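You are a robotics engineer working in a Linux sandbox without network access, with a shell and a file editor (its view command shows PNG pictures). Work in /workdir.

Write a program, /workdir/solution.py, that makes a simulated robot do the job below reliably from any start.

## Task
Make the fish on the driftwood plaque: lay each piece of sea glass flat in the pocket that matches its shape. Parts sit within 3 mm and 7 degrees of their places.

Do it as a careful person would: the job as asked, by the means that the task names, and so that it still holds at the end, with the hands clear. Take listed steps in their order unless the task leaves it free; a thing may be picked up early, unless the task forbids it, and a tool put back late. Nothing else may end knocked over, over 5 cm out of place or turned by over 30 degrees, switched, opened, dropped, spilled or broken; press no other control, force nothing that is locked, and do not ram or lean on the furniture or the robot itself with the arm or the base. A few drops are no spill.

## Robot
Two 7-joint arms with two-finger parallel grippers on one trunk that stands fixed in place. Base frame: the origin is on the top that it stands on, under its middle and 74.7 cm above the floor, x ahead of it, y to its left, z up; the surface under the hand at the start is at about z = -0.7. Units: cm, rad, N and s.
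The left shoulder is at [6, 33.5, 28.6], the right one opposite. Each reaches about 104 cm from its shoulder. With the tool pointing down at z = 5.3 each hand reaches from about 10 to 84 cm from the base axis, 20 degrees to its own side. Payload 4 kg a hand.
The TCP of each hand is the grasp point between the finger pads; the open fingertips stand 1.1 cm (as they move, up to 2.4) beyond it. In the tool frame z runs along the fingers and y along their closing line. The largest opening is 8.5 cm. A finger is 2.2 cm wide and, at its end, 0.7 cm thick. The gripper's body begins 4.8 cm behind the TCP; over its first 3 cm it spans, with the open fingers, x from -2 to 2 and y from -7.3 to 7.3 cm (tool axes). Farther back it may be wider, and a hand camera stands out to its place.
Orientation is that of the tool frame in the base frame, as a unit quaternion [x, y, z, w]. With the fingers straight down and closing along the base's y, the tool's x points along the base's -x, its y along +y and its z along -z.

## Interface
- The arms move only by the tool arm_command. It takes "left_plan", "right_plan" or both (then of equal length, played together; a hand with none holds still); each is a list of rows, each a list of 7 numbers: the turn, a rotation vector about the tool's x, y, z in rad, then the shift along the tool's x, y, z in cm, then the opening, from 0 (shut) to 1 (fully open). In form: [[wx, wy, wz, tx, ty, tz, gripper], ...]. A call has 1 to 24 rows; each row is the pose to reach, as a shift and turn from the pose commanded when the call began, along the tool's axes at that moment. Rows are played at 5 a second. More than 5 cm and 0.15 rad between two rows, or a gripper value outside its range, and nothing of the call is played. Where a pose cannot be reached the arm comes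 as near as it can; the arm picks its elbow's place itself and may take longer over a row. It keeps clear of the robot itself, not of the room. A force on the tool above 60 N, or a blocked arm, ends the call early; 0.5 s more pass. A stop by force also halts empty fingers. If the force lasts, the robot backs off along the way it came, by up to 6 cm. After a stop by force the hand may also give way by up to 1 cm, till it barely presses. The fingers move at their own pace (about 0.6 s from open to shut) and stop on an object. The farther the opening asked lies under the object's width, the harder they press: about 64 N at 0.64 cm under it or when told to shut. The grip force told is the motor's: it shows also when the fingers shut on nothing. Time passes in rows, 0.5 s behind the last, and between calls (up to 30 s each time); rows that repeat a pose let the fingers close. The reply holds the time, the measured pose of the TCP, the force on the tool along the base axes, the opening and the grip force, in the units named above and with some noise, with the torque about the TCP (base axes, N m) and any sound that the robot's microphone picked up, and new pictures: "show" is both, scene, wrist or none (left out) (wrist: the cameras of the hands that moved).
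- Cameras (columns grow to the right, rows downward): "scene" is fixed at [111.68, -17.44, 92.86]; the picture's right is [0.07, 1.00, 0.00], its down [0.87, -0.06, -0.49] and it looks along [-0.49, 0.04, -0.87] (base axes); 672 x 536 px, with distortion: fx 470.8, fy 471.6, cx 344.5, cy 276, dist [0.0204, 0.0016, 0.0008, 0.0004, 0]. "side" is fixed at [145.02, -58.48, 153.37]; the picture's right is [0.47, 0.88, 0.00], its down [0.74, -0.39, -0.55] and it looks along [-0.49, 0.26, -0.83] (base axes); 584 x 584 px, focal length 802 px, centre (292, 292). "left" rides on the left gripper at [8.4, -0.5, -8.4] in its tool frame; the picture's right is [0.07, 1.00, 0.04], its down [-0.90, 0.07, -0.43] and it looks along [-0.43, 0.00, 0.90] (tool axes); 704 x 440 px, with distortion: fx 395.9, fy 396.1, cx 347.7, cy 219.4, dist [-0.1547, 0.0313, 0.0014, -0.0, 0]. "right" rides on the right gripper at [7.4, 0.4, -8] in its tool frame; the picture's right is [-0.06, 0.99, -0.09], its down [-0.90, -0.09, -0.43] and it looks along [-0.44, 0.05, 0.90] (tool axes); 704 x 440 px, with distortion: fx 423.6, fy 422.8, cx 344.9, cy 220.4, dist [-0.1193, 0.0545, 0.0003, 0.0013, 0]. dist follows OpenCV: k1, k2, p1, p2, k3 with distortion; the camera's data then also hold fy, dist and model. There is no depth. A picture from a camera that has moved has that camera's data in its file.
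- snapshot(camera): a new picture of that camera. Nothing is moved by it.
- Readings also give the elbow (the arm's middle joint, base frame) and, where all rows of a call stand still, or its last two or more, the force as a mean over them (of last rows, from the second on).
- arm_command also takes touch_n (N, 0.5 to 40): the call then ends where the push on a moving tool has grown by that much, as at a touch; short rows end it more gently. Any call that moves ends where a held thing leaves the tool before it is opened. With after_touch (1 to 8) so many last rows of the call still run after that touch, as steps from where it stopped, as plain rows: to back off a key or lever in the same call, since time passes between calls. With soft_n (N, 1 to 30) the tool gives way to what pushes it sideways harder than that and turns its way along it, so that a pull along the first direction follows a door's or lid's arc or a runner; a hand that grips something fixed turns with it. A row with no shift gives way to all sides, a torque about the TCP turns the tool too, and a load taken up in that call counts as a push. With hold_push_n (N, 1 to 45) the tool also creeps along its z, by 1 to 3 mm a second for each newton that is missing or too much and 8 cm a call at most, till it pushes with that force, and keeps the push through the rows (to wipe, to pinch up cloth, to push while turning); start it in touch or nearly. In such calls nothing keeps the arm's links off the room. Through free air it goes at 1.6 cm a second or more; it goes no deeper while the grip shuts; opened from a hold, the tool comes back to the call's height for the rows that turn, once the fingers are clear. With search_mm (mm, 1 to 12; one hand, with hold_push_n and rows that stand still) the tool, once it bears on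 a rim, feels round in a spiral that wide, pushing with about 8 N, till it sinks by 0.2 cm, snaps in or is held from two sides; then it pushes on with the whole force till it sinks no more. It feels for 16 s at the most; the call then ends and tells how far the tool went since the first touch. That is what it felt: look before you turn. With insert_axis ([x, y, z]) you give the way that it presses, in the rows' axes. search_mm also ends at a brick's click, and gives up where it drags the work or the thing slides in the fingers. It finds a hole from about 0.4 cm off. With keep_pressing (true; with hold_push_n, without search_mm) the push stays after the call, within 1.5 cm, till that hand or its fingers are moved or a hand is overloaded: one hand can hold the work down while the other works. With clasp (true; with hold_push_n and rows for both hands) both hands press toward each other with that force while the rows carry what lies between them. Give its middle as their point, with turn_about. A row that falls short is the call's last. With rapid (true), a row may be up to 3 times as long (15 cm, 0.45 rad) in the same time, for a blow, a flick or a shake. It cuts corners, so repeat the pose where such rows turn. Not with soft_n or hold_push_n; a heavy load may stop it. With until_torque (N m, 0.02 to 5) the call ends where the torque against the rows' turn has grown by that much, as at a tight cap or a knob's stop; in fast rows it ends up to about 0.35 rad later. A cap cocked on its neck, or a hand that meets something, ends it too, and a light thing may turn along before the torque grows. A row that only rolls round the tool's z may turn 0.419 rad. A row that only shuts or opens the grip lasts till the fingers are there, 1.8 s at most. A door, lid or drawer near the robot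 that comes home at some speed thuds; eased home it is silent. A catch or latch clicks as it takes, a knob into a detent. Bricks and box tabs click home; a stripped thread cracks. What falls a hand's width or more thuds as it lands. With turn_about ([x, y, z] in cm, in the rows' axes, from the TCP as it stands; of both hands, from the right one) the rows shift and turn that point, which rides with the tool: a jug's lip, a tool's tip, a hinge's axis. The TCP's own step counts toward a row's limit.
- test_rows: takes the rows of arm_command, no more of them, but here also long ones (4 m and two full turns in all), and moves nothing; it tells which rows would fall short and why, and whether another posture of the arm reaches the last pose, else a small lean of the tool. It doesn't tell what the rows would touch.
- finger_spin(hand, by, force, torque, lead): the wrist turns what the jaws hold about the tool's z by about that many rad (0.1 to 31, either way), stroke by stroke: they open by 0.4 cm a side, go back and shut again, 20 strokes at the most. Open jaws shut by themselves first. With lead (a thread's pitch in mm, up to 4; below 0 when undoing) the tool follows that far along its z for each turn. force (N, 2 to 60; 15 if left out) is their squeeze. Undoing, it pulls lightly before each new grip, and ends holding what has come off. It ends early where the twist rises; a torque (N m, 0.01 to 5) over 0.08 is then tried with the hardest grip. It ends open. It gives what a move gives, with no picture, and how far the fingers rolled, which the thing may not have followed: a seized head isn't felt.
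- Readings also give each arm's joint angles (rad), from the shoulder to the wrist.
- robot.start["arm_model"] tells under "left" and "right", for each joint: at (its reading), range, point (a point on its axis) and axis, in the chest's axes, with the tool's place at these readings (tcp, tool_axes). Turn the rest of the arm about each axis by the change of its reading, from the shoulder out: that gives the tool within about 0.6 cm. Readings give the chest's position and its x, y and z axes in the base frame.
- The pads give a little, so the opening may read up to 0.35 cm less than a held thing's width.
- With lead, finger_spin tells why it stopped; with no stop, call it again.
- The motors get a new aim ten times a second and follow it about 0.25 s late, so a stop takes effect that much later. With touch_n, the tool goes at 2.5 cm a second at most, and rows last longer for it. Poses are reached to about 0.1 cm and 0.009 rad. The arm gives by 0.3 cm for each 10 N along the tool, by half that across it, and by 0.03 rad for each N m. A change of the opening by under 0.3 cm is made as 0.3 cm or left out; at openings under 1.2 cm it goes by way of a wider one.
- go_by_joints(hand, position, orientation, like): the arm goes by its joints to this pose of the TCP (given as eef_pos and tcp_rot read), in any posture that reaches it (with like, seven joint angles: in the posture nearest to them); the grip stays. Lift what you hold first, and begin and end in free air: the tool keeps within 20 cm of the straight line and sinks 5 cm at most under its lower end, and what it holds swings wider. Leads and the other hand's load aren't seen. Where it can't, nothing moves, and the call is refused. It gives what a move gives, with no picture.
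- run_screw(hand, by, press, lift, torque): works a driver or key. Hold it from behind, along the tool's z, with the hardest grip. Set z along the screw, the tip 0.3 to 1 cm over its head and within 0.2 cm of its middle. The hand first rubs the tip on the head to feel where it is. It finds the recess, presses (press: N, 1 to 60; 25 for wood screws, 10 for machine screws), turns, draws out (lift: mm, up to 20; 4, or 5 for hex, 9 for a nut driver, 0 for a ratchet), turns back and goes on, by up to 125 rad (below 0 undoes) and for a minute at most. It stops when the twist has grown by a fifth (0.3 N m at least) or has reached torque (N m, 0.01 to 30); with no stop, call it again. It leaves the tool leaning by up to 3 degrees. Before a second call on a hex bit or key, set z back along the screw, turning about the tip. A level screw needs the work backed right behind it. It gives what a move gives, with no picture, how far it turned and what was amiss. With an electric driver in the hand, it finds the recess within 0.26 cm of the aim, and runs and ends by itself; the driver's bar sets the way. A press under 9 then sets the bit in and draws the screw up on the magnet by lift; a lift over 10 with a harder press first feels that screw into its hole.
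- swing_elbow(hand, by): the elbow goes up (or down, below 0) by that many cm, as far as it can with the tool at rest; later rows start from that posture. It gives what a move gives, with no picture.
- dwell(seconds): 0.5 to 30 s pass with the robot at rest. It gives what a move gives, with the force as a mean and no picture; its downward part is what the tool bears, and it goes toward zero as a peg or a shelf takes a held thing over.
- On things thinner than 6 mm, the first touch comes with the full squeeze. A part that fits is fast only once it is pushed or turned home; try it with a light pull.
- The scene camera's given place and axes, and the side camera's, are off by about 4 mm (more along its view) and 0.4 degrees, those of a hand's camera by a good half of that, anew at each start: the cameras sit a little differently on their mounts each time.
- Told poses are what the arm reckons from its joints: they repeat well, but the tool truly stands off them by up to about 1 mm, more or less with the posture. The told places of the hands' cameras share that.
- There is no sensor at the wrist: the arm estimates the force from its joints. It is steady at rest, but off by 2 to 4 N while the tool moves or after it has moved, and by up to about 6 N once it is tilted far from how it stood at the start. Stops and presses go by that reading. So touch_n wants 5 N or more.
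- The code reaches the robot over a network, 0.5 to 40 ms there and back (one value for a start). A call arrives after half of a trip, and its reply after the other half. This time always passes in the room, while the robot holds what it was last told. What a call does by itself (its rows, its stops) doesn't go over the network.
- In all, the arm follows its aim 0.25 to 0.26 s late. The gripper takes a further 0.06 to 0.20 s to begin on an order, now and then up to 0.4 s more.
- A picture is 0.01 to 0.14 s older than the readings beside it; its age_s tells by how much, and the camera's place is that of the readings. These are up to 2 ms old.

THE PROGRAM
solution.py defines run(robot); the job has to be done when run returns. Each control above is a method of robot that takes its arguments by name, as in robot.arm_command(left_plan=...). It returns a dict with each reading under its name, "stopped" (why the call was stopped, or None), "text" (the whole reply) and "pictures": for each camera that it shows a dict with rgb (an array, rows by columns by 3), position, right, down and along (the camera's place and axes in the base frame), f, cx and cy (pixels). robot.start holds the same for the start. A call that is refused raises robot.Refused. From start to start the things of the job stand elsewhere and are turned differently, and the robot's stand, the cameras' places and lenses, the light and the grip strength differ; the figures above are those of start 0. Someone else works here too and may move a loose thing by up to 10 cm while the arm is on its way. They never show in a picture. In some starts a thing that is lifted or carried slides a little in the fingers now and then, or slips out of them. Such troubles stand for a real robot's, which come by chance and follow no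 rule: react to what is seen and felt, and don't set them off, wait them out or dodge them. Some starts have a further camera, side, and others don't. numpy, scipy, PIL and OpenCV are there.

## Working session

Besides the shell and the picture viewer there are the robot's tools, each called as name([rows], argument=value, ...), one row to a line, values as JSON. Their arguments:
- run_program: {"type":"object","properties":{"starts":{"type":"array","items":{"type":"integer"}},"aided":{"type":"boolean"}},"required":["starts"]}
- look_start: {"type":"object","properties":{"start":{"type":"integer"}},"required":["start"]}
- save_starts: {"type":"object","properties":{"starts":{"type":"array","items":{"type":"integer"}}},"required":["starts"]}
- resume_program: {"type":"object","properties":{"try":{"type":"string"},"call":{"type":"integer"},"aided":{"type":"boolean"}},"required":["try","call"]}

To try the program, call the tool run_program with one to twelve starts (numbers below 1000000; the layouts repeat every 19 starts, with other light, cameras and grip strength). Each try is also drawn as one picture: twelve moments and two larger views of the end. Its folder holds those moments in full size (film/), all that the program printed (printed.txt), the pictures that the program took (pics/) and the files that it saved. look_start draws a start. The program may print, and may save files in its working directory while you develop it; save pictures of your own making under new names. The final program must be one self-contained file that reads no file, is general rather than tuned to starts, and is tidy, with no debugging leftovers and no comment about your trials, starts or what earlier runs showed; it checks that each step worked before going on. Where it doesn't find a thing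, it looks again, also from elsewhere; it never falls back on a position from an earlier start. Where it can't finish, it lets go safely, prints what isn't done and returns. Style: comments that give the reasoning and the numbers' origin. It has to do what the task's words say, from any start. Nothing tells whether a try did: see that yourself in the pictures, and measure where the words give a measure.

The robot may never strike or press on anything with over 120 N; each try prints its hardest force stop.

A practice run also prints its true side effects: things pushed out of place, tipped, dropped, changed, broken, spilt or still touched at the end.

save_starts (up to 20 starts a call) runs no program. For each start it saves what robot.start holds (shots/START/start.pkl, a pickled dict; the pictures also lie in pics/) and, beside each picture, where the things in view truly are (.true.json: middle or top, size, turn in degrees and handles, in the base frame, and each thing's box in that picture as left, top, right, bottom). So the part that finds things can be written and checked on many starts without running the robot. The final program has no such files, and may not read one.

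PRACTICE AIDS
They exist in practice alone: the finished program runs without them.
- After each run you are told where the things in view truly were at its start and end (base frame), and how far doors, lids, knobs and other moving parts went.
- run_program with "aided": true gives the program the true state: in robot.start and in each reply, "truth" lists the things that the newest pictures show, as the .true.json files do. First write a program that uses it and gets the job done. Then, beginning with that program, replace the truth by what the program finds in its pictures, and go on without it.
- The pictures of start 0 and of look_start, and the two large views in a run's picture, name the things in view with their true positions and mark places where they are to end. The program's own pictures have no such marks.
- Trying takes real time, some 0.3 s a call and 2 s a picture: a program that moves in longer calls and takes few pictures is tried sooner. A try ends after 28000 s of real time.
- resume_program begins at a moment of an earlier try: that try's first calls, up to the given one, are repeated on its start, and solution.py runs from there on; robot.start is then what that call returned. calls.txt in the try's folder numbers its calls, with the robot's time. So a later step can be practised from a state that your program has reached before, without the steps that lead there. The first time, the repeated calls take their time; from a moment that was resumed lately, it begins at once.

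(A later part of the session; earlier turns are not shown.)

View /workdir/v/sc0.png

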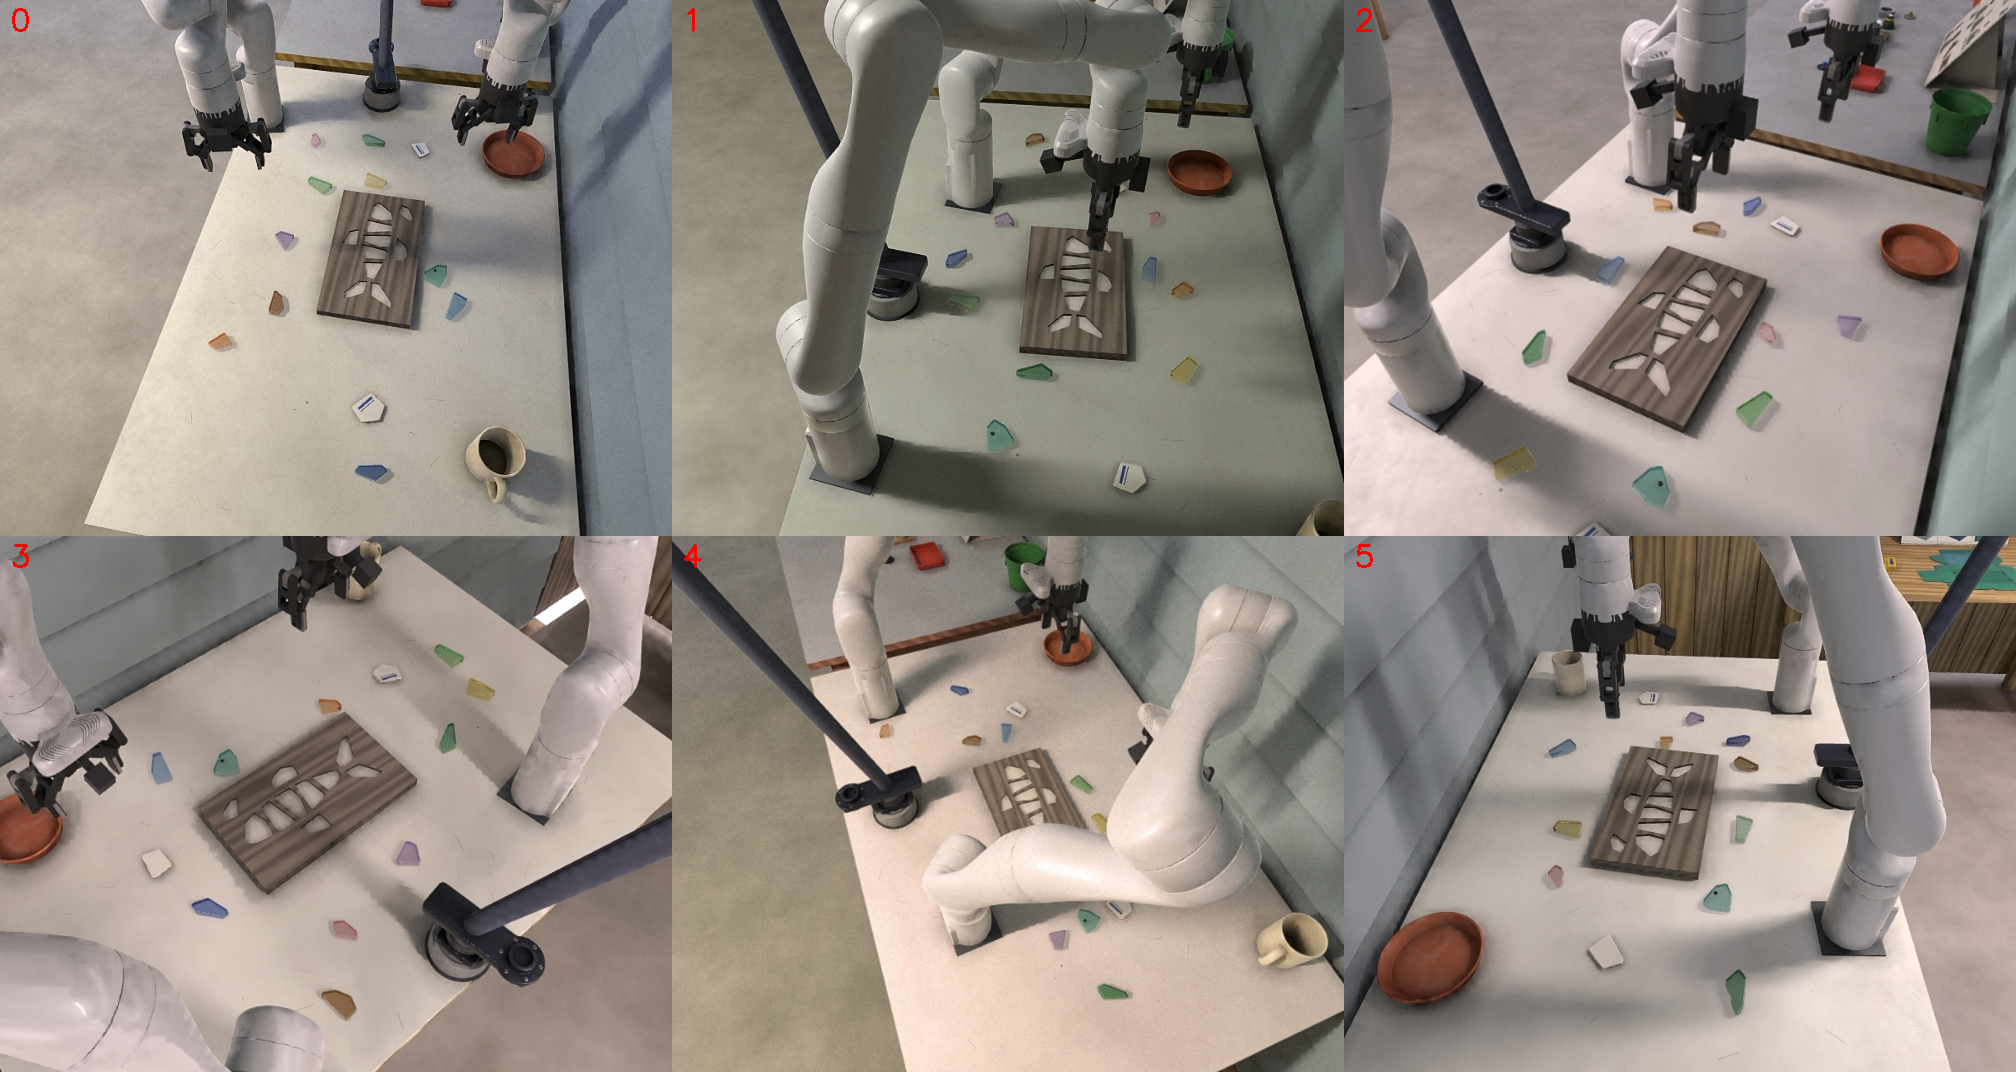

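View /workdir/v/sc1.png

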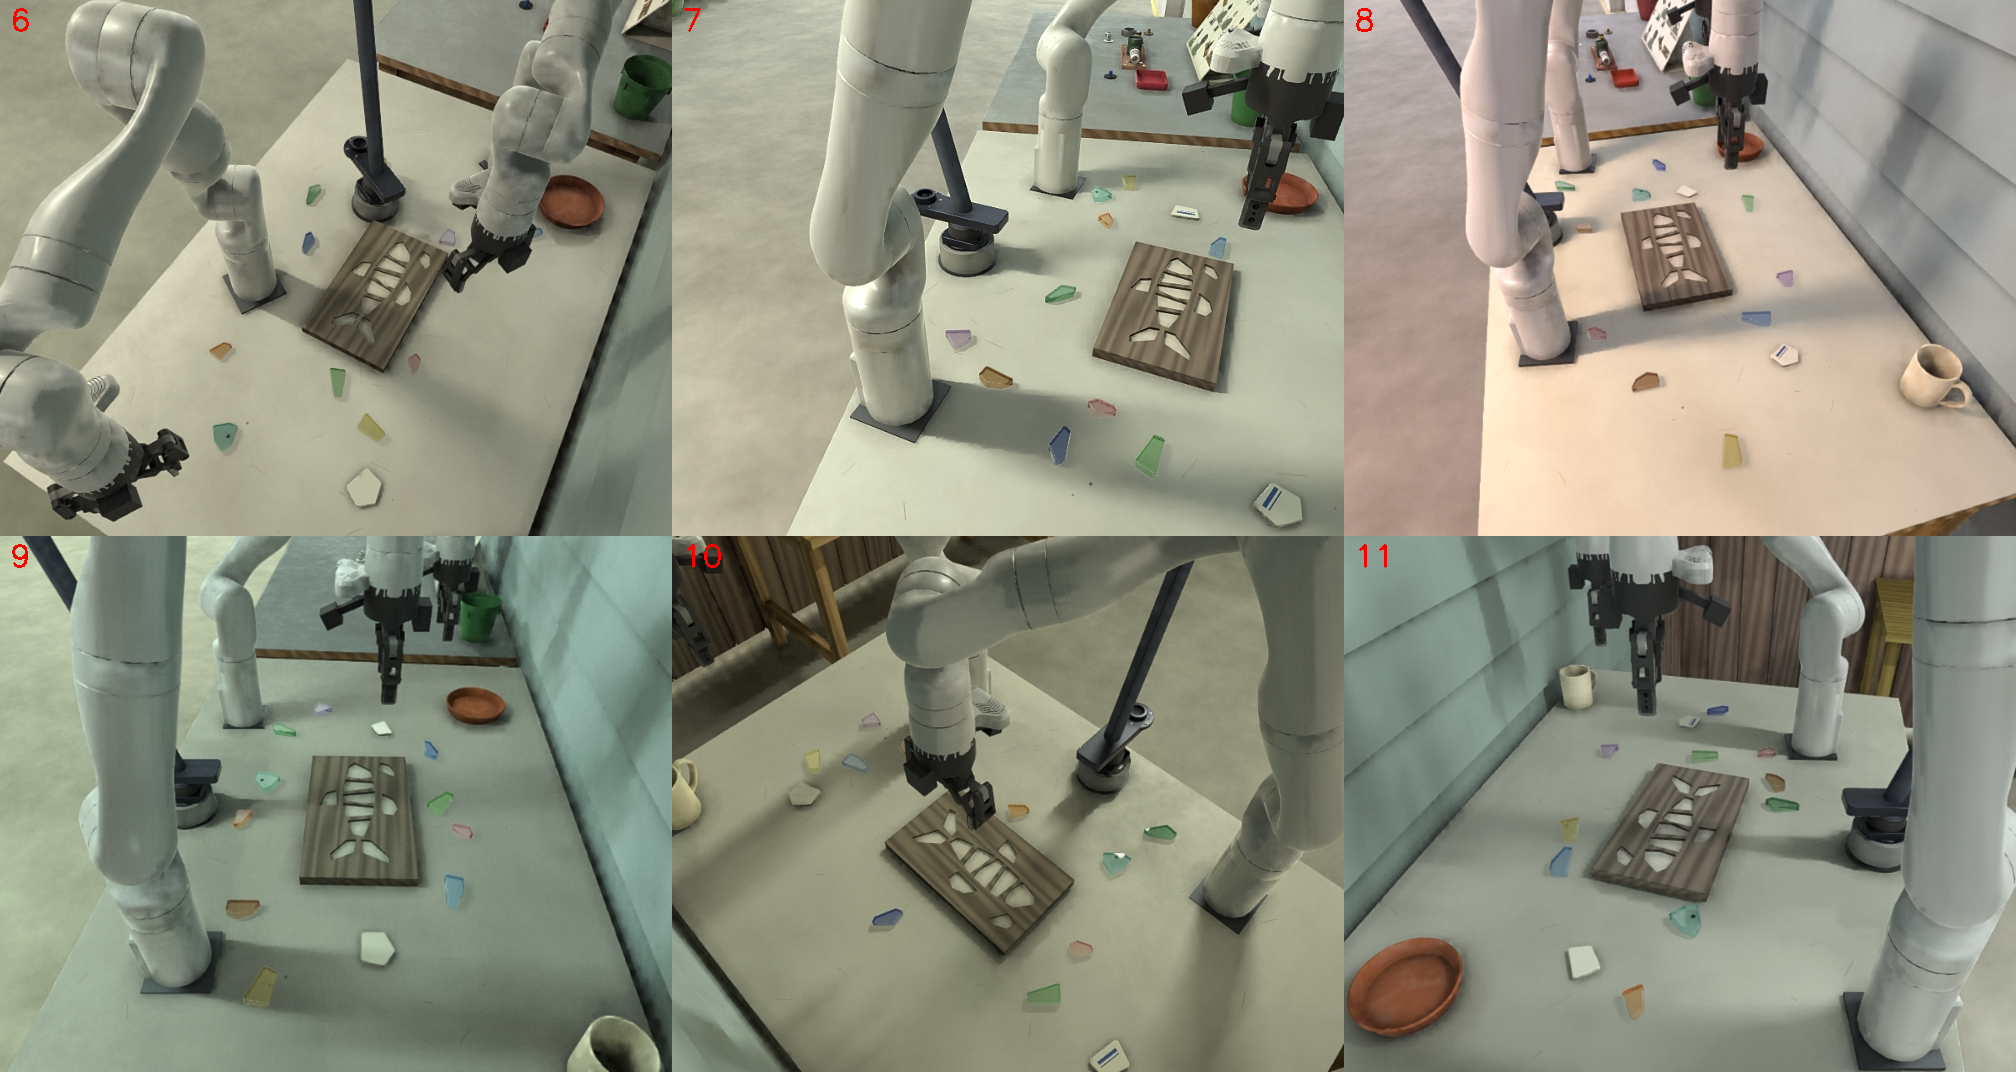

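View /workdir/v/sc2.png

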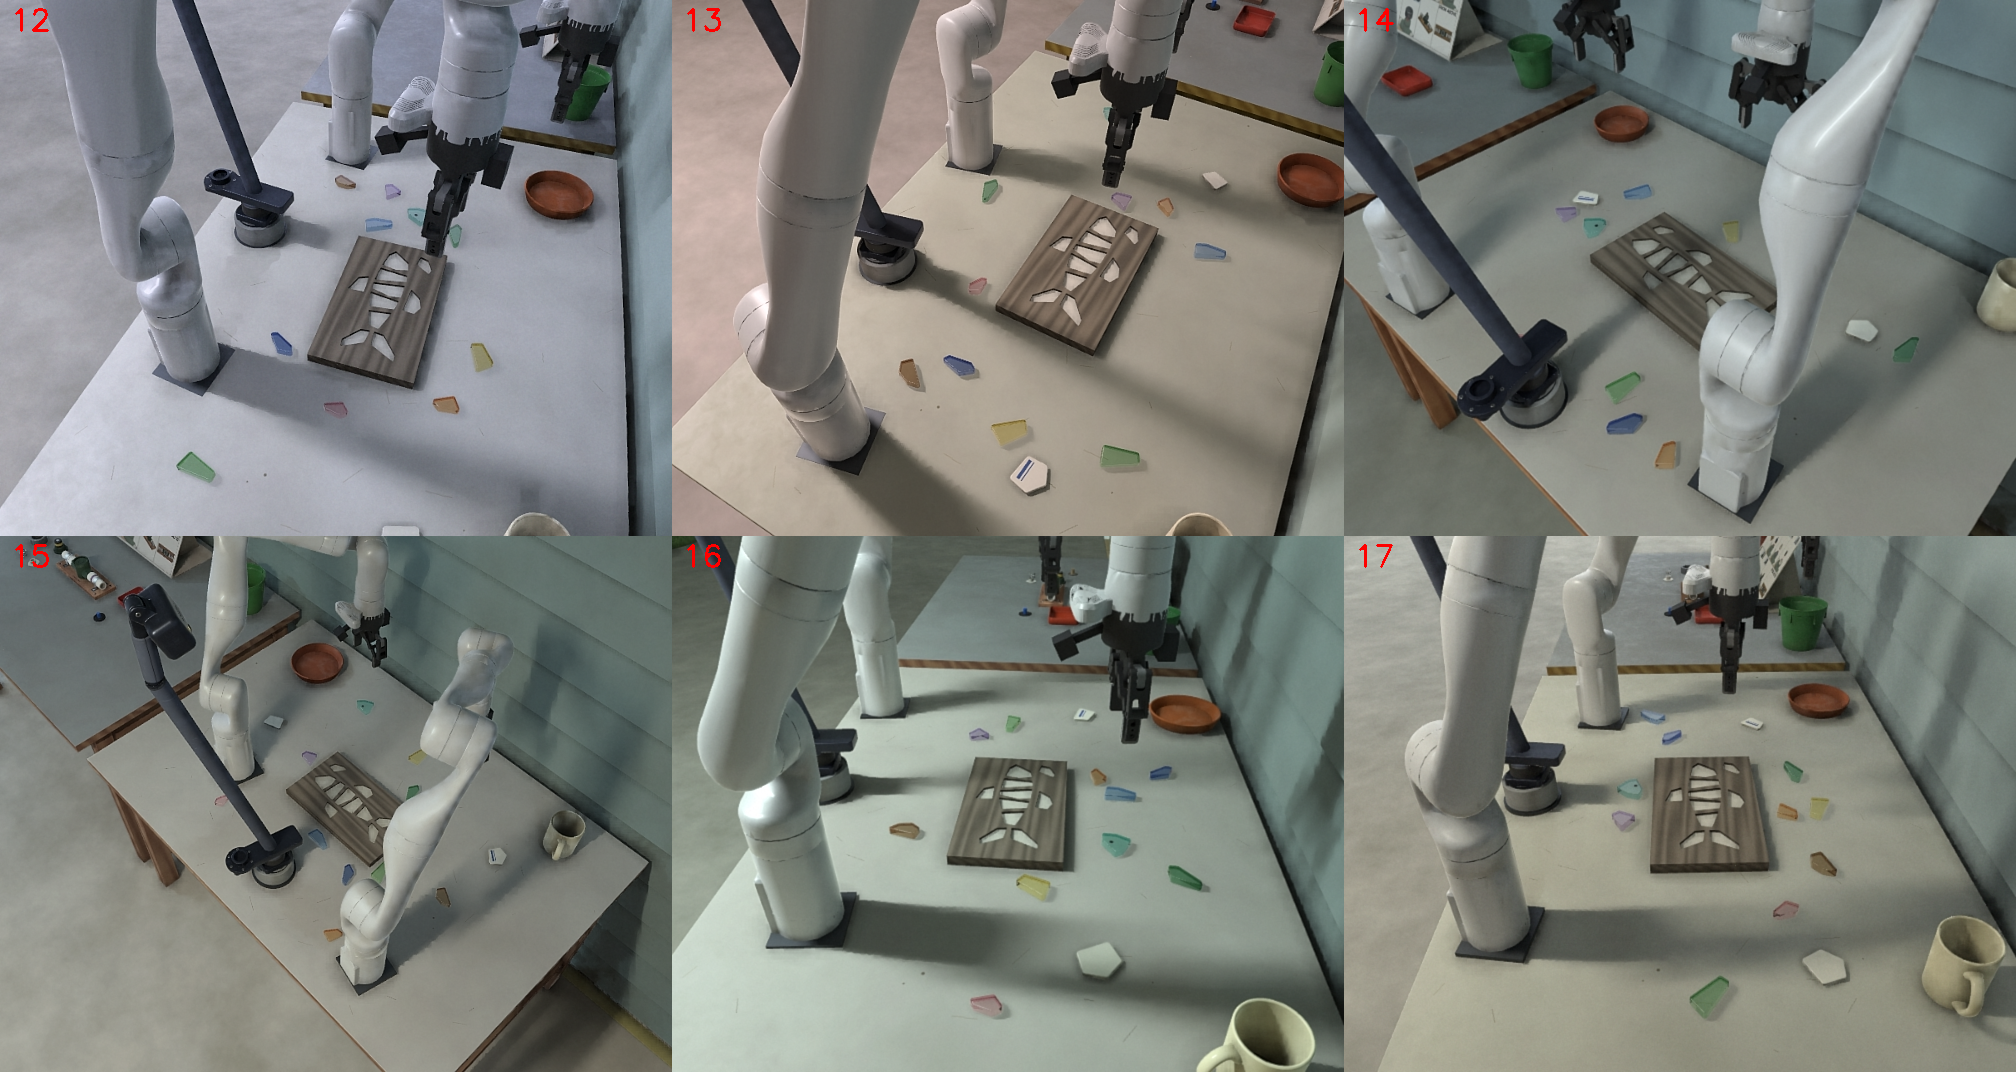

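```bash
cd /workdir; cat > tr.py <<'E'
import json,glob,numpy as np
def truth(s):
    T={}
    for f in glob.glob(f'shots/{s}/pics/*.true.json'):
        for t in json.load(open(f))['things']:
            T[(t['name'],tuple(t.get('centre',t.get('top',[0]))))]=t
    return list(T.values())
if __name__=='__main__':
  import sys
  for s in map(int,sys.argv[1:]):
    print('---',s)
    for t in truth(s):
        c=t['centre']
        print('  ',t['name'][:9],c,t['size'],t['yaw'],t['tilt'],t['foot_top_z'],'dL %.0f dR %.0f'%(np.hypot(c[0]-6,c[1]-33),np.hypot(c[0]-6,c[1]+33)), {k:v for k,v in t.items() if k not in('name','centre','size','yaw','tilt','foot_top_z','box')} or '')
E
python3 tr.py 1 2 3 4 6 15 19
```

```text
--- 1
   sea glass [27.2, -23.8, 0.3] [4.7, 5.0, 1.4] 54.0 0 [-0.4, 1.0] dL 61 dR 23 
   sea glass [13.5, 2.7, 0.3] [3.1, 5.8, 1.4] 85.0 0 [-0.4, 1.0] dL 31 dR 36 
   sea glass [46.4, 20.4, 0.3] [3.2, 5.8, 1.4] 177.0 0 [-0.4, 1.0] dL 42 dR 67 
   sea glass [55.4, -2.5, 0.3] [3.2, 5.4, 1.4] -26.0 0 [-0.4, 1.0] dL 61 dR 58 
   sea glass [14.9, 26.3, 0.3] [4.0, 3.7, 1.4] -148.0 0 [-0.4, 1.0] dL 11 dR 60 
   sea glass [30.3, -10.0, 0.3] [4.7, 4.6, 1.4] 150.0 0 [-0.4, 1.0] dL 49 dR 33 
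   sea glass [8.9, 13.0, 0.3] [4.3, 4.1, 1.4] 102.0 0 [-0.4, 1.0] dL 20 dR 46 
   sea glass [14.3, 55.9, 0.3] [5.1, 2.9, 1.4] 43.0 0 [-0.4, 1.0] dL 24 dR 89 
   sea glass [53.2, 16.0, 0.3] [3.9, 2.8, 1.4] 54.0 0 [-0.4, 1.0] dL 50 dR 68 
   sea glass [45.4, 35.3, 0.3] [3.6, 3.0, 1.4] -140.0 0 [-0.4, 1.0] dL 39 dR 79 
   pottery s [35.7, 44.5, 0.0] [5.6, 4.1, 0.7] -46.0 0 [-0.4, 0.3] dL 32 dR 83 
   plant sau [53.3, 52.5, 0.9] [14.6, 14.6, 2.6] -71.0 0 [-0.4, 2.3] dL 51 dR 98 
   driftwood [33.2, 11.1, 0.6] [31.3, 18.8, 2.0] -80.0 0 [-0.4, 1.6] dL 35 dR 52 
   pottery s [49.3, -25.2, 0.0] [5.0, 4.8, 0.7] -93.0 0 [-0.4, 0.3] dL 73 dR 44 
--- 2
   sea glass [43.7, -29.6, 0.0] [5.0, 5.4, 1.5] -97.0 0 [-0.8, 0.7] dL 73 dR 38 
   sea glass [50.5, -11.8, 0.0] [3.4, 6.2, 1.5] -21.0 0 [-0.8, 0.7] dL 63 dR 49 
   sea glass [14.9, 2.8, 0.0] [3.4, 6.3, 1.5] 179.0 0 [-0.8, 0.7] dL 31 dR 37 
   sea glass [24.8, -36.6, 0.0] [3.5, 5.8, 1.5] 146.0 0 [-0.8, 0.7] dL 72 dR 19 
   sea glass [57.7, 10.5, 0.0] [4.3, 4.0, 1.5] -77.0 0 [-0.8, 0.7] dL 56 dR 68 
   sea glass [14.2, -18.9, 0.0] [5.1, 4.9, 1.5] 56.0 0 [-0.8, 0.7] dL 53 dR 16 
   sea glass [30.0, 33.1, 0.0] [4.7, 4.4, 1.5] 124.0 0 [-0.8, 0.7] dL 24 dR 70 
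   sea glass [24.9, 22.2, 0.0] [5.5, 3.1, 1.5] 17.0 0 [-0.8, 0.7] dL 22 dR 58 
   sea glass [13.3, 24.6, 0.0] [4.2, 3.0, 1.5] -150.0 0 [-0.8, 0.7] dL 11 dR 58 
   sea glass [46.4, 2.4, 0.0] [3.8, 3.2, 1.5] -79.0 0 [-0.8, 0.7] dL 51 dR 54 
   pottery s [38.5, 31.1, -0.4] [5.6, 4.1, 0.7] -13.0 0 [-0.8, -0.1] dL 33 dR 72 
   driftwood [32.2, -4.1, 0.3] [33.6, 20.2, 2.1] -88.0 0 [-0.8, 1.4] dL 45 dR 39 
   plant sau [63.7, 34.5, 0.6] [14.7, 14.7, 2.7] -137.0 0 [-0.8, 1.9] dL 58 dR 89 
--- 3
   sea glass [53.4, 0.1, 0.4] [5.1, 5.4, 1.5] -114.0 0 [-0.3, 1.2] dL 58 dR 58 
   sea glass [38.3, -50.5, 0.5] [3.4, 6.3, 1.5] -97.0 0 [-0.3, 1.2] dL 90 dR 37 
   sea glass [62.0, 8.6, 0.5] [3.5, 6.4, 1.5] 60.0 0 [-0.3, 1.2] dL 61 dR 70 
   sea glass [27.6, -46.6, 0.5] [3.5, 5.8, 1.5] 100.0 0 [-0.3, 1.2] dL 82 dR 26 
   sea glass [16.0, -7.6, 0.5] [4.4, 4.1, 1.5] -59.0 0 [-0.3, 1.2] dL 42 dR 27 
   sea glass [25.5, -32.4, 0.5] [5.2, 5.0, 1.5] -112.0 0 [-0.3, 1.2] dL 68 dR 20 
   sea glass [34.3, 21.8, 0.5] [4.7, 4.4, 1.5] -109.0 0 [-0.3, 1.2] dL 30 dR 62 
   sea glass [8.8, 19.0, 0.5] [5.6, 3.2, 1.5] -179.0 0 [-0.3, 1.2] dL 14 dR 52 
   sea glass [48.0, -23.7, 0.5] [4.3, 3.0, 1.5] 55.0 0 [-0.3, 1.2] dL 71 dR 43 
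   sea glass [15.4, 10.0, 0.5] [3.9, 3.3, 1.5] 155.0 0 [-0.3, 1.2] dL 25 dR 44 
   pottery s [47.6, 21.8, 0.0] [5.2, 3.8, 0.7] -17.0 180 [-0.3, 0.3] dL 43 dR 69 
   plant sau [69.5, 33.1, 1.1] [14.2, 14.2, 2.9] -89.0 0 [-0.3, 2.6] dL 64 dR 92 
   driftwood [36.6, -4.9, 0.8] [34.2, 20.6, 2.2] -99.0 0 [-0.3, 1.9] dL 49 dR 42 
   pottery s [45.0, -38.2, 0.0] [5.3, 5.1, 0.7] -117.0 0 [-0.3, 0.4] dL 81 dR 39 
--- 4
   sea glass [28.8, -42.4, 0.5] [4.6, 4.8, 1.3] 42.0 0 [-0.2, 1.1] dL 79 dR 25 
   sea glass [44.1, -11.8, 0.5] [3.0, 5.6, 1.3] -159.0 0 [-0.2, 1.1] dL 59 dR 44 
   sea glass [33.5, 10.7, 0.5] [3.1, 5.7, 1.3] -28.0 0 [-0.2, 1.1] dL 35 dR 52 
   sea glass [43.3, -23.0, 0.5] [3.2, 5.2, 1.3] 10.0 0 [-0.2, 1.1] dL 67 dR 39 
   sea glass [21.5, -43.6, 0.5] [3.9, 3.6, 1.3] -108.0 0 [-0.2, 1.1] dL 78 dR 19 
   sea glass [26.7, -56.7, 0.5] [4.6, 4.5, 1.3] -84.0 0 [-0.2, 1.1] dL 92 dR 31 
   sea glass [27.7, 30.0, 0.5] [4.2, 3.9, 1.3] -175.0 0 [-0.2, 1.1] dL 22 dR 67 
   sea glass [24.3, 11.9, 0.5] [5.0, 2.8, 1.3] -28.0 0 [-0.2, 1.1] dL 28 dR 48 
   sea glass [4.1, 23.8, 0.5] [3.8, 2.7, 1.3] -102.0 0 [-0.2, 1.1] dL 9 dR 57 
   sea glass [13.6, -23.6, 0.5] [3.5, 2.9, 1.3] 23.0 0 [-0.2, 1.1] dL 57 dR 12 
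   pottery s [39.9, 17.2, 0.1] [5.7, 4.1, 0.7] -61.0 0 [-0.2, 0.5] dL 37 dR 61 
   pottery s [37.3, -42.0, 0.1] [5.4, 5.1, 0.7] -70.0 0 [-0.2, 0.5] dL 81 dR 33 
   driftwood [29.5, -12.7, 0.8] [30.3, 18.2, 1.9] -92.0 0 [-0.2, 1.7] dL 51 dR 31 
   plant sau [63.2, 32.8, 1.2] [14.7, 14.7, 2.8] -100.0 0 [-0.2, 2.6] dL 57 dR 87 
   mug [60.5, -63.0, 4.9] [12.5, 8.4, 10.2] -172.0 0 [-0.2, 10.0] dL 110 dR 62 {'handles': [[54.7, -63.7, 5.8]]}
--- 6
   sea glass [32.9, -50.6, 0.1] [4.5, 4.8, 1.3] -97.0 0 [-0.5, 0.8] dL 88 dR 32 
   sea glass [33.8, -28.5, 0.1] [3.0, 5.6, 1.3] -122.0 0 [-0.5, 0.8] dL 67 dR 28 
   sea glass [24.0, 25.2, 0.1] [3.1, 5.6, 1.3] 164.0 0 [-0.5, 0.8] dL 20 dR 61 
   sea glass [44.5, -27.3, 0.1] [3.1, 5.2, 1.3] -71.0 0 [-0.5, 0.8] dL 72 dR 39 
   sea glass [16.3, 9.0, 0.1] [3.9, 3.6, 1.3] 132.0 0 [-0.5, 0.8] dL 26 dR 43 
   sea glass [-8.9, -11.4, 0.1] [4.6, 4.4, 1.3] -101.0 0 [-0.5, 0.8] dL 47 dR 26 
   sea glass [2.5, -18.7, 0.1] [4.2, 3.9, 1.3] 0.0 0 [-0.5, 0.8] dL 52 dR 15 
   sea glass [-10.7, 7.4, 0.1] [4.9, 2.8, 1.3] -1.0 0 [-0.5, 0.8] dL 31 dR 44 
   sea glass [16.8, -45.0, 0.1] [3.8, 2.7, 1.3] -68.0 0 [-0.5, 0.8] dL 79 dR 16 
   sea glass [37.6, -13.7, 0.1] [3.4, 2.9, 1.3] -72.0 0 [-0.5, 0.8] dL 56 dR 37 
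   driftwood [20.5, -11.7, 0.4] [30.3, 18.2, 1.9] -58.0 0 [-0.5, 1.4] dL 47 dR 26 
   pottery s [52.9, -33.5, -0.2] [5.7, 5.5, 0.7] 98.0 180 [-0.5, 0.1] dL 81 dR 47 
--- 15
   sea glass [47.7, 34.8, -0.2] [4.7, 5.0, 1.4] 48.0 0 [-0.9, 0.5] dL 42 dR 80 
   sea glass [22.6, -14.2, -0.2] [3.1, 5.8, 1.4] -67.0 0 [-0.9, 0.5] dL 50 dR 25 
   sea glass [13.8, 1.6, -0.2] [3.2, 5.9, 1.4] 4.0 0 [-0.9, 0.5] dL 32 dR 35 
   sea glass [51.1, 11.6, -0.2] [3.3, 5.4, 1.4] -78.0 0 [-0.9, 0.5] dL 50 dR 63 
   sea glass [24.6, 26.5, -0.2] [4.0, 3.7, 1.4] 112.0 0 [-0.9, 0.5] dL 20 dR 62 
   sea glass [42.2, 1.6, -0.2] [4.7, 4.6, 1.4] 164.0 0 [-0.9, 0.5] dL 48 dR 50 
   sea glass [14.7, -10.7, -0.2] [4.3, 4.1, 1.4] -89.0 0 [-0.9, 0.5] dL 45 dR 24 
   sea glass [31.4, -27.9, -0.2] [5.1, 2.9, 1.4] 76.0 0 [-0.9, 0.5] dL 66 dR 26 
   sea glass [3.9, -22.7, -0.2] [3.9, 2.8, 1.4] 176.0 0 [-0.9, 0.5] dL 56 dR 11 
   sea glass [-2.5, 25.1, -0.2] [3.6, 3.0, 1.4] -31.0 0 [-0.9, 0.5] dL 12 dR 59 
   pottery s [50.3, -25.0, -0.5] [5.0, 4.7, 0.7] -117.0 0 [-0.9, -0.2] dL 73 dR 45 
   plant sau [44.2, 56.5, 0.5] [16.1, 16.1, 2.8] -84.0 0 [-0.9, 1.9] dL 45 dR 97 
   pottery s [22.6, 43.2, -0.5] [5.4, 3.9, 0.7] 122.0 180 [-0.9, -0.2] dL 19 dR 78 
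   driftwood [26.4, 5.9, 0.1] [31.4, 18.9, 2.0] -77.0 0 [-0.9, 1.1] dL 34 dR 44 
   mug [64.4, -31.1, 4.0] [12.0, 8.1, 9.8] -145.0 0 [-0.9, 9.0] dL 87 dR 58 {'handles': [[59.9, -34.3, 4.9]]}
--- 19
   sea glass [59.2, 6.2, 0.1] [5.0, 5.3, 1.5] 65.0 0 [-0.7, 0.8] dL 60 dR 66 
   sea glass [31.3, -19.1, 0.1] [3.4, 6.2, 1.5] 139.0 0 [-0.7, 0.8] dL 58 dR 29 
   sea glass [67.8, 9.2, 0.1] [3.4, 6.3, 1.5] 54.0 0 [-0.7, 0.8] dL 66 dR 75 
   sea glass [31.5, -4.9, 0.1] [3.5, 5.7, 1.5] -27.0 0 [-0.7, 0.8] dL 46 dR 38 
   sea glass [47.5, -28.1, 0.1] [4.3, 4.0, 1.5] -131.0 0 [-0.7, 0.8] dL 74 dR 42 
   sea glass [17.1, -3.9, 0.1] [5.1, 4.9, 1.5] 16.0 0 [-0.7, 0.8] dL 39 dR 31 
   sea glass [99.6, -12.1, 0.1] [4.6, 4.4, 1.5] -51.0 0 [-0.7, 0.8] dL 104 dR 96 
   sea glass [64.3, -29.4, 0.1] [5.5, 3.1, 1.5] -10.0 0 [-0.7, 0.8] dL 85 dR 58 
   sea glass [72.9, -41.3, 0.1] [4.2, 3.0, 1.5] 121.0 0 [-0.7, 0.8] dL 100 dR 67 
   sea glass [16.0, -19.6, 0.1] [3.8, 3.2, 1.5] 145.0 0 [-0.7, 0.8] dL 54 dR 17 
   driftwood [53.3, -7.2, 0.4] [33.6, 20.2, 2.1] -14.0 0 [-0.7, 1.5] dL 62 dR 54 
   pottery s [20.7, 8.6, -0.3] [5.2, 3.8, 0.7] 19.0 0 [-0.7, 0.0] dL 28 dR 44 
   plant sau [25.2, 31.6, 0.7] [16.0, 16.0, 2.7] -2.0 0 [-0.7, 2.1] dL 19 dR 67 
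```

```bash
cd /workdir; python3 -c "
import tr,numpy as np,cv2
im=np.full((1000,1400,3),255,np.uint8)
P=lambda x,y:(int(700-y*8),int(850-x*8))
for s in range(20):
    T=tr.truth(s)
    g=[t for t in T if 'glass' in t['name']]
    pl=[t for t in T if 'plaque' in t['name']][0]
    print(s,len(g),pl['centre'],pl['size'],pl['yaw'],pl['foot_top_z'],set(t['size'][2] for t in g),set(t['tilt'] for t in g),set(t['name'] for t in T)-{'sea glass piece','driftwood plaque'})
    for t in T:
        c=t['centre'];col={'sea':(255,0,0),'dri':(0,0,255),'pot':(0,160,0)}.get(t['name'][:3],(0,0,0))
        cv2.putText(im,str(s),P(c[0],c[1]),0,.4,col);cv2.circle(im,P(c[0],c[1]),2,col,-1)
for c in[(6,33),(6,-33),(0,0)]:cv2.circle(im,P(*c),40,(0,0,0))
for c in[(6,33),(6,-33)]:cv2.circle(im,P(*c),8*73,(190,190,190))
cv2.imwrite('v/map.png',im)
"
```

```text
0 10 [53.3, -7.2, 0.4] [33.6, 20.2, 2.1] -14.0 [-0.7, 1.5] {1.5} {0} {'plant saucer', 'pottery shard'}
1 10 [33.2, 11.1, 0.6] [31.3, 18.8, 2.0] -80.0 [-0.4, 1.6] {1.4} {0} {'plant saucer', 'pottery shard'}
2 10 [32.2, -4.1, 0.3] [33.6, 20.2, 2.1] -88.0 [-0.8, 1.4] {1.5} {0} {'plant saucer', 'pottery shard'}
3 10 [36.6, -4.9, 0.8] [34.2, 20.6, 2.2] -99.0 [-0.3, 1.9] {1.5} {0} {'plant saucer', 'pottery shard'}
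4 10 [29.5, -12.7, 0.8] [30.3, 18.2, 1.9] -92.0 [-0.2, 1.7] {1.3} {0} {'mug', 'plant saucer', 'pottery shard'}
5 10 [38.3, 5.5, 0.7] [33.5, 20.1, 2.1] -99.0 [-0.3, 1.8] {1.5} {0} {'mug', 'pottery shard'}
6 10 [20.5, -11.7, 0.4] [30.3, 18.2, 1.9] -58.0 [-0.5, 1.4] {1.3} {0} {'pottery shard'}
7 10 [37.2, 0.6, 0.7] [29.9, 18.0, 1.9] -89.0 [-0.2, 1.7] {1.3} {0} {'plant saucer', 'pottery shard'}
8 10 [32.0, -8.6, 0.3] [32.5, 19.6, 2.1] -81.0 [-0.7, 1.4] {1.4} {0} {'plant saucer', 'pottery shard'}
9 10 [33.6, -2.0, 0.7] [33.8, 20.3, 2.1] -91.0 [-0.4, 1.8] {1.5} {0} {'plant saucer', 'pottery shard'}
10 10 [32.7, -3.1, 0.8] [30.2, 18.1, 1.9] -90.0 [-0.2, 1.7] {1.3} {0} {'mug', 'pottery shard'}
11 10 [34.3, -5.6, 0.3] [31.9, 19.2, 2.0] -106.0 [-0.7, 1.4] {1.4} {0} {'mug', 'pottery shard'}
12 10 [30.9, -8.7, 1.0] [30.4, 18.3, 1.9] -83.0 [0.0, 1.9] {1.3} {0} {'mug', 'plant saucer', 'pottery shard'}
13 10 [35.2, 8.1, 0.9] [31.2, 18.8, 2.0] -103.0 [-0.1, 1.9] {1.4} {0} {'pottery shard'}
14 10 [35.4, -5.6, 0.8] [32.6, 19.6, 2.1] -103.0 [-0.3, 1.8] {1.4} {0} {'plant saucer', 'pottery shard'}
15 10 [26.4, 5.9, 0.1] [31.4, 18.9, 2.0] -77.0 [-0.9, 1.1] {1.4} {0} {'mug', 'plant saucer', 'pottery shard'}
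16 10 [35.0, -8.3, 0.5] [29.8, 17.9, 1.9] -97.0 [-0.5, 1.4] {1.3} {0} {'mug', 'pottery shard'}
17 10 [33.8, -0.6, 0.3] [32.7, 19.6, 2.1] -82.0 [-0.8, 1.3] {1.4} {0} {'plant saucer', 'pottery shard'}
18 10 [31.3, -5.1, 0.0] [30.2, 18.1, 1.9] -82.0 [-1.0, 0.9] {1.3} {0} {'mug', 'plant saucer', 'pottery shard'}
19 10 [53.3, -7.2, 0.4] [33.6, 20.2, 2.1] -14.0 [-0.7, 1.5] {1.5} {0} {'plant saucer', 'pottery shard'}
```

View /workdir/v/map.png

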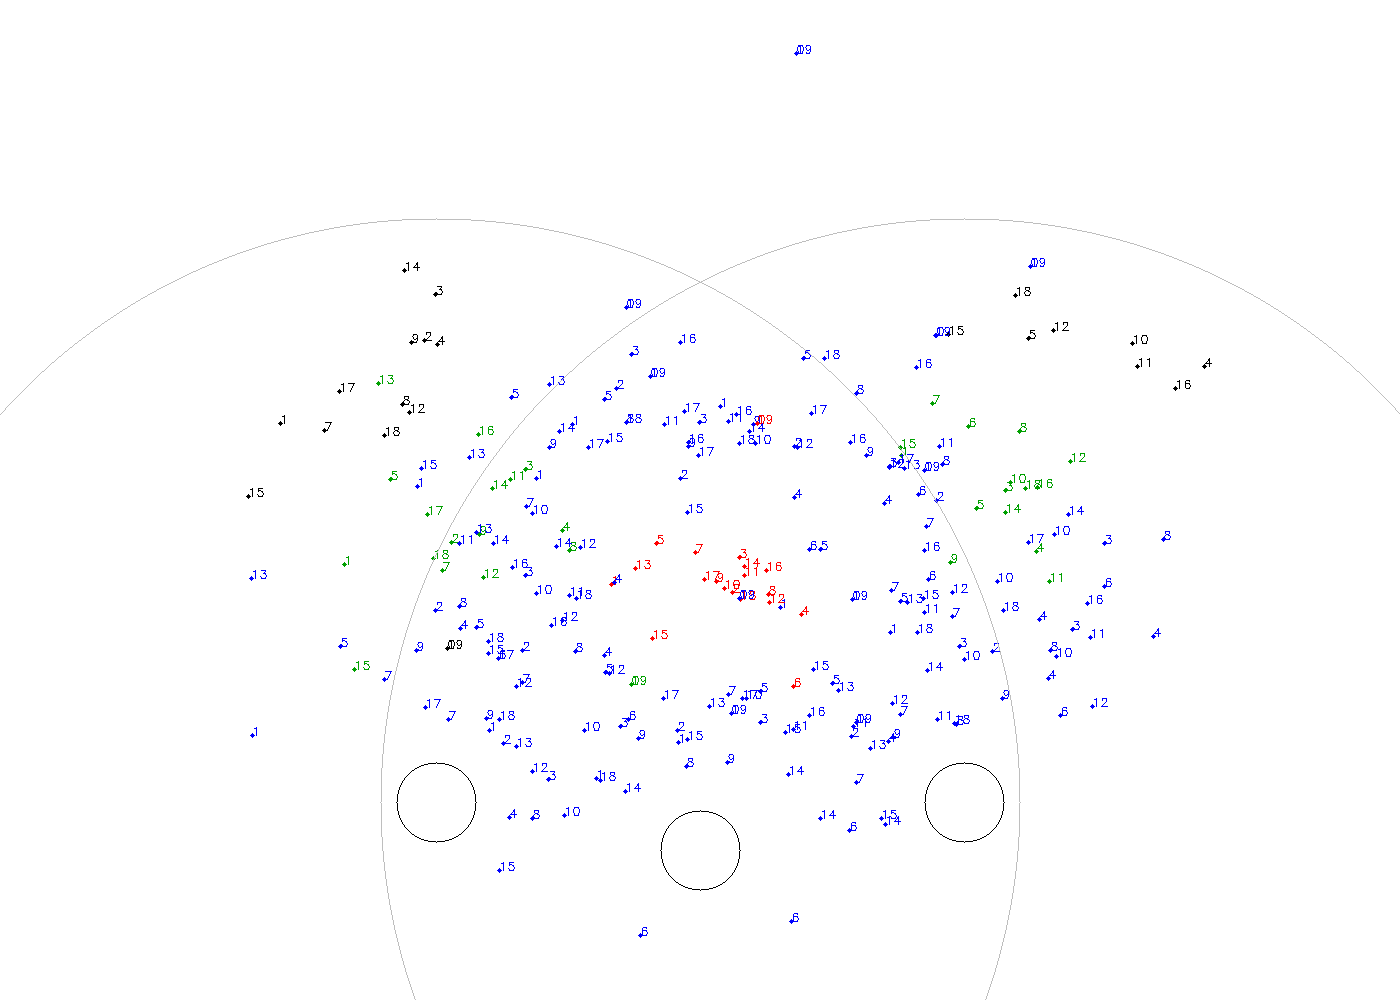

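look_start(start=6)

```text
t: 0.0
left_eef_pos: [37.41, -4.34, 25.44]
left_tcp_rot: [0.0, 1.0, 0.0, 0.0]
left_contact_force: [0.0, 0.0, 0.0]
left_ft_torque: [0.0, 0.0, 0.0]
left_finger_gap: 8.53
left_grip_force: 0.0
left_joint angles: [0.744, 0.476, -0.199, 1.415, 0.096, 1.257, 2.19]
left_elbow: [20.5, 20.4, 65.99]
right_eef_pos: [43.32, -61.54, 28.94]
right_tcp_rot: [0.0, 1.0, 0.0, 0.0]
right_contact_force: [0.0, 0.0, 0.0]
right_ft_torque: [0.0, 0.0, 0.0]
right_finger_gap: 8.53
right_grip_force: 0.0
right_joint angles: [-0.508, 0.4, 0.222, 1.414, -0.089, 1.335, -2.407]
right_elbow: [20.2, -41.51, 67.31]
chest position: [0.0, -0.0, 28.58]
chest axes: [[1.0, -0.0004, 0.0], [0.0004, 1.0, 0.0], [0.0, 0.0, 1.0]]
pictures: runs/002_start6/pics/000_scene.png, runs/002_start6/pics/000_right.png, runs/002_start6/pics/000_left.png, runs/002_start6/pics/000_side.png
```

```bash
cd /workdir; cat > solution.py <<'E'
import numpy as np, pickle, time, os, sys
from scipy.spatial.transform import Rotation as Rot
def Rdown(yaw):
    return Rot.from_euler('z',yaw).as_matrix()@np.diag([-1.,1,-1])
def run(robot):
    print(os.getcwd(), os.cpu_count(), sys.version, dir(robot))
    st=robot.start; log=[st]
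    print(st.get('truth'))
    def move(h,p,R,g=1,**kw):
        nonlocal st
        p0=np.array(st[h+'_eef_pos']);R0=Rot.from_quat(st[h+'_tcp_rot']).as_matrix()
        d=R0.T@(np.array(p)-p0);w=Rot.from_matrix(R0.T@R).as_rotvec()
        n=int(max(np.linalg.norm(d)/4,np.linalg.norm(w)/.14))+1
        rows=[list(w*k/n)+list(d*k/n)+[g] for k in range(1,n+1)]
        print(robot.test_rows(**{h+'_plan':rows}))
        st=robot.arm_command(**{h+'_plan':rows},**kw);log.append(st)
        print(st['text'])
    T=st['truth']
    T=T['things'] if isinstance(T,dict) else T
    pl=[t for t in T if 'plaque' in t['name']][0]['centre']
    tilt=Rot.from_euler('y',.45).as_matrix()
    move('right',[pl[0]+4,pl[1],20],Rdown(0)@tilt,show='wrist')
    move('right',[pl[0]+4,pl[1]-6,12],Rdown(0)@tilt,show='wrist')
    move('right',[pl[0]+4,pl[1]+6,12],Rdown(0)@tilt,show='both')
    r=robot.snapshot(camera='right');print(r.keys(),r['text']);log.append(r)
    move('right',[pl[0],pl[1],12],Rdown(0),show='wrist')
    move('right',[pl[0],pl[1],12],Rdown(1.5),show='wrist')
    for t in T:
        c=t['centre']
        if 'glass' in t['name'] and c[0]>35 and c[1]<15:
            move('right',[c[0],c[1],12],Rdown(0),show='wrist')
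            move('right',[c[0],c[1],5],Rdown(0),show='wrist')
    pickle.dump(log,open('log.pkl','wb'))
E
```

```text
(no output)
```

run_program(starts=[2], aided=true)

```text
start 2: the program ran to its end; ended at 22 s after 27 calls; force stops 0; side effects: none; picture: runs/003_start2/film.png
truly, at the start (base frame, cm): sea glass piece middle [43.7, -29.6, 0.0], turned -97.0 degrees; sea glass piece middle [50.5, -11.8, 0.0], turned -21.0 degrees; sea glass piece middle [14.9, 2.8, 0.0], turned 179.0 degrees; sea glass piece middle [24.8, -36.6, 0.0], turned 146.0 degrees; sea glass piece middle [57.7, 10.5, 0.0], turned -77.0 degrees; sea glass piece middle [14.2, -18.9, 0.0], turned 56.0 degrees; sea glass piece middle [30.0, 33.1, 0.0], turned 124.0 degrees; sea glass piece middle [24.9, 22.2, 0.0], turned 17.0 degrees; sea glass piece middle [13.3, 24.6, 0.0], turned -150.0 degrees; sea glass piece middle [46.4, 2.4, 0.0], turned -79.0 degrees; pottery shard middle [38.5, 31.1, -0.4], turned -13.0 degrees; driftwood plaque middle [32.2, -4.1, 0.3], turned -88.0 degrees; plant saucer middle [63.7, 34.5, 0.6], turned -137.0 degrees
truly, at the end (base frame, cm): sea glass piece middle [43.7, -29.6, 0.0], turned -97.0 degrees; sea glass piece middle [50.5, -11.8, 0.0], turned -21.0 degrees; sea glass piece middle [14.9, 2.8, 0.0], turned 179.0 degrees; sea glass piece middle [24.8, -36.6, 0.0], turned 146.0 degrees; sea glass piece middle [57.7, 10.5, 0.0], turned -77.0 degrees; sea glass piece middle [14.2, -18.9, 0.0], turned 56.0 degrees; sea glass piece middle [30.0, 33.1, 0.0], turned 124.0 degrees; sea glass piece middle [24.9, 22.2, 0.0], turned 17.0 degrees; sea glass piece middle [13.3, 24.6, 0.0], turned -150.0 degrees; sea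 glass piece middle [46.4, 2.4, 0.0], turned -79.0 degrees; driftwood plaque middle [32.2, -4.1, 0.3], turned -88.0 degrees; pottery shard middle [38.5, 31.1, -0.4], turned -13.0 degrees; plant saucer middle [63.7, 34.5, 0.6], turned -137.0 degrees; pottery shard middle [40.6, -40.4, -0.4], turned -106.0 degrees
5, -11.8, 0.0], 'size': [3.4, 6.2, 1.5], 'yaw': -21.0, 'tilt': 0, 'foot_top_z': [-0.8, 0.7]}, {'name': 'sea glass piece', 'centre': [14.9, 2.8, 0.0], 'size': [3.4, 6.3, 1.5], 'yaw': 179.0, 'tilt': 0, 'foot_top_z': [-0.8, 0.7]}, {'name': 'sea glass piece', 'centre': [24.8, -36.6, 0.0], 'size': [3.5, 5.8, 1.5], 'yaw': 146.0, 'tilt': 0, 'foot_top_z': [-0.8, 0.7]}, {'name': 'sea glass piece', 'centre': [57.7, 10.5, 0.0], 'size': [4.3, 4.0, 1.5], 'yaw': -77.0, 'tilt': 0, 'foot_top_z': [-0.8, 0.7]}, {'name': 'sea glass piece', 'centre': [14.2, -18.9, 0.0], 'size': [5.1, 4.9, 1.5], 'yaw': 56.0, 'tilt': 0, 'foot_top_z': [-0.8, 0.7]}, {'name': 'sea glass piece', 'centre': [30.0, 33.1, 0.0], 'size': [4.7, 4.4, 1.5], 'yaw': 124.0, 'tilt': 0, 'foot_top_z': [-0.8, 0.7]}, {'name': 'sea glass piece', 'centre': [24.9, 22.2, 0.0], 'size': [5.5, 3.1, 1.5], 'yaw': 17.0, 'tilt': 0, 'foot_top_z': [-0.8, 0.7]}, {'name': 'sea glass piece', 'centre': [13.3, 24.6, 0.0], 'size': [4.2, 3.0, 1.5], 'yaw': -150.0, 'tilt': 0, 'foot_top_z': [-0.8, 0.7]}, {'name': 'sea glass piece', 'centre': [46.4, 2.4, 0.0], 'size': [3.8, 3.2, 1.5], 'yaw': -79.0, 'tilt': 0, 'foot_top_z': [-0.8, 0.7]}, {'name': 'driftwood plaque', 'centre': [32.2, -4.1, 0.3], 'size': [33.6, 20.2, 2.1], 'yaw': -88.0, 'tilt': 0, 'foot_top_z': [-0.8, 1.4]}, {'name': 'pottery shard', 'centre': [38.5, 31.1, -0.4], 'size': [5.6, 4.1, 0.7], 'yaw': -13.0, 'tilt': 0, 'foot_top_z': [-0.8, -0.1]}, {'name': 'plant saucer', 'centre': [63.7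, 34.5, 0.6], 'size': [14.7, 14.7, 2.7], 'yaw': -137.0, 'tilt': 0, 'foot_top_z': [-0.8, 1.9]}, {'name': 'pottery shard', 'centre': [40.6, -40.4, -0.4], 'size': [5.2, 4.9, 0.8], 'yaw': -106.0, 'tilt': 0, 'foot_top_z': [-0.8, 0.0]}], 'pictures': {}}
t: 22.0
left_eef_pos: [42.28, 34.22, 26.15]
left_tcp_rot: [-0.001, 1.0, 0.0, 0.001]
left_contact_force: [0.2, -0.2, 0.1]
left_ft_torque: [0.04, 0.03, 0.0]
left_finger_gap: 8.52
left_grip_force: 0.0
left_joint angles: [2.096, -0.792, 1.388, 1.84, 0.778, 1.51, 2.297]
left_elbow: [21.67, 58.0, 58.61]
right_eef_pos: [46.42, 2.42, 4.96]
right_tcp_rot: [0.0, 1.0, -0.001, -0.002]
right_contact_force: [-0.4, -1.5, 1.4]
right_ft_torque: [0.09, 0.05, 0.02]
right_finger_gap: 8.52
right_grip_force: 0.1
right_joint angles: [0.347, 0.942, -0.681, 1.48, 0.668, 0.962, 1.925]
right_elbow: [37.99, -22.11, 53.61]
right joints allow a turn about the tool's z of: [6.283, -1.396]
chest position: [-0.02, 0.0, 28.6]
chest axes: [[1.0, 0.0, 0.0], [0.0, 1.0, 0.0], [0.0, 0.0, 1.0]]
```

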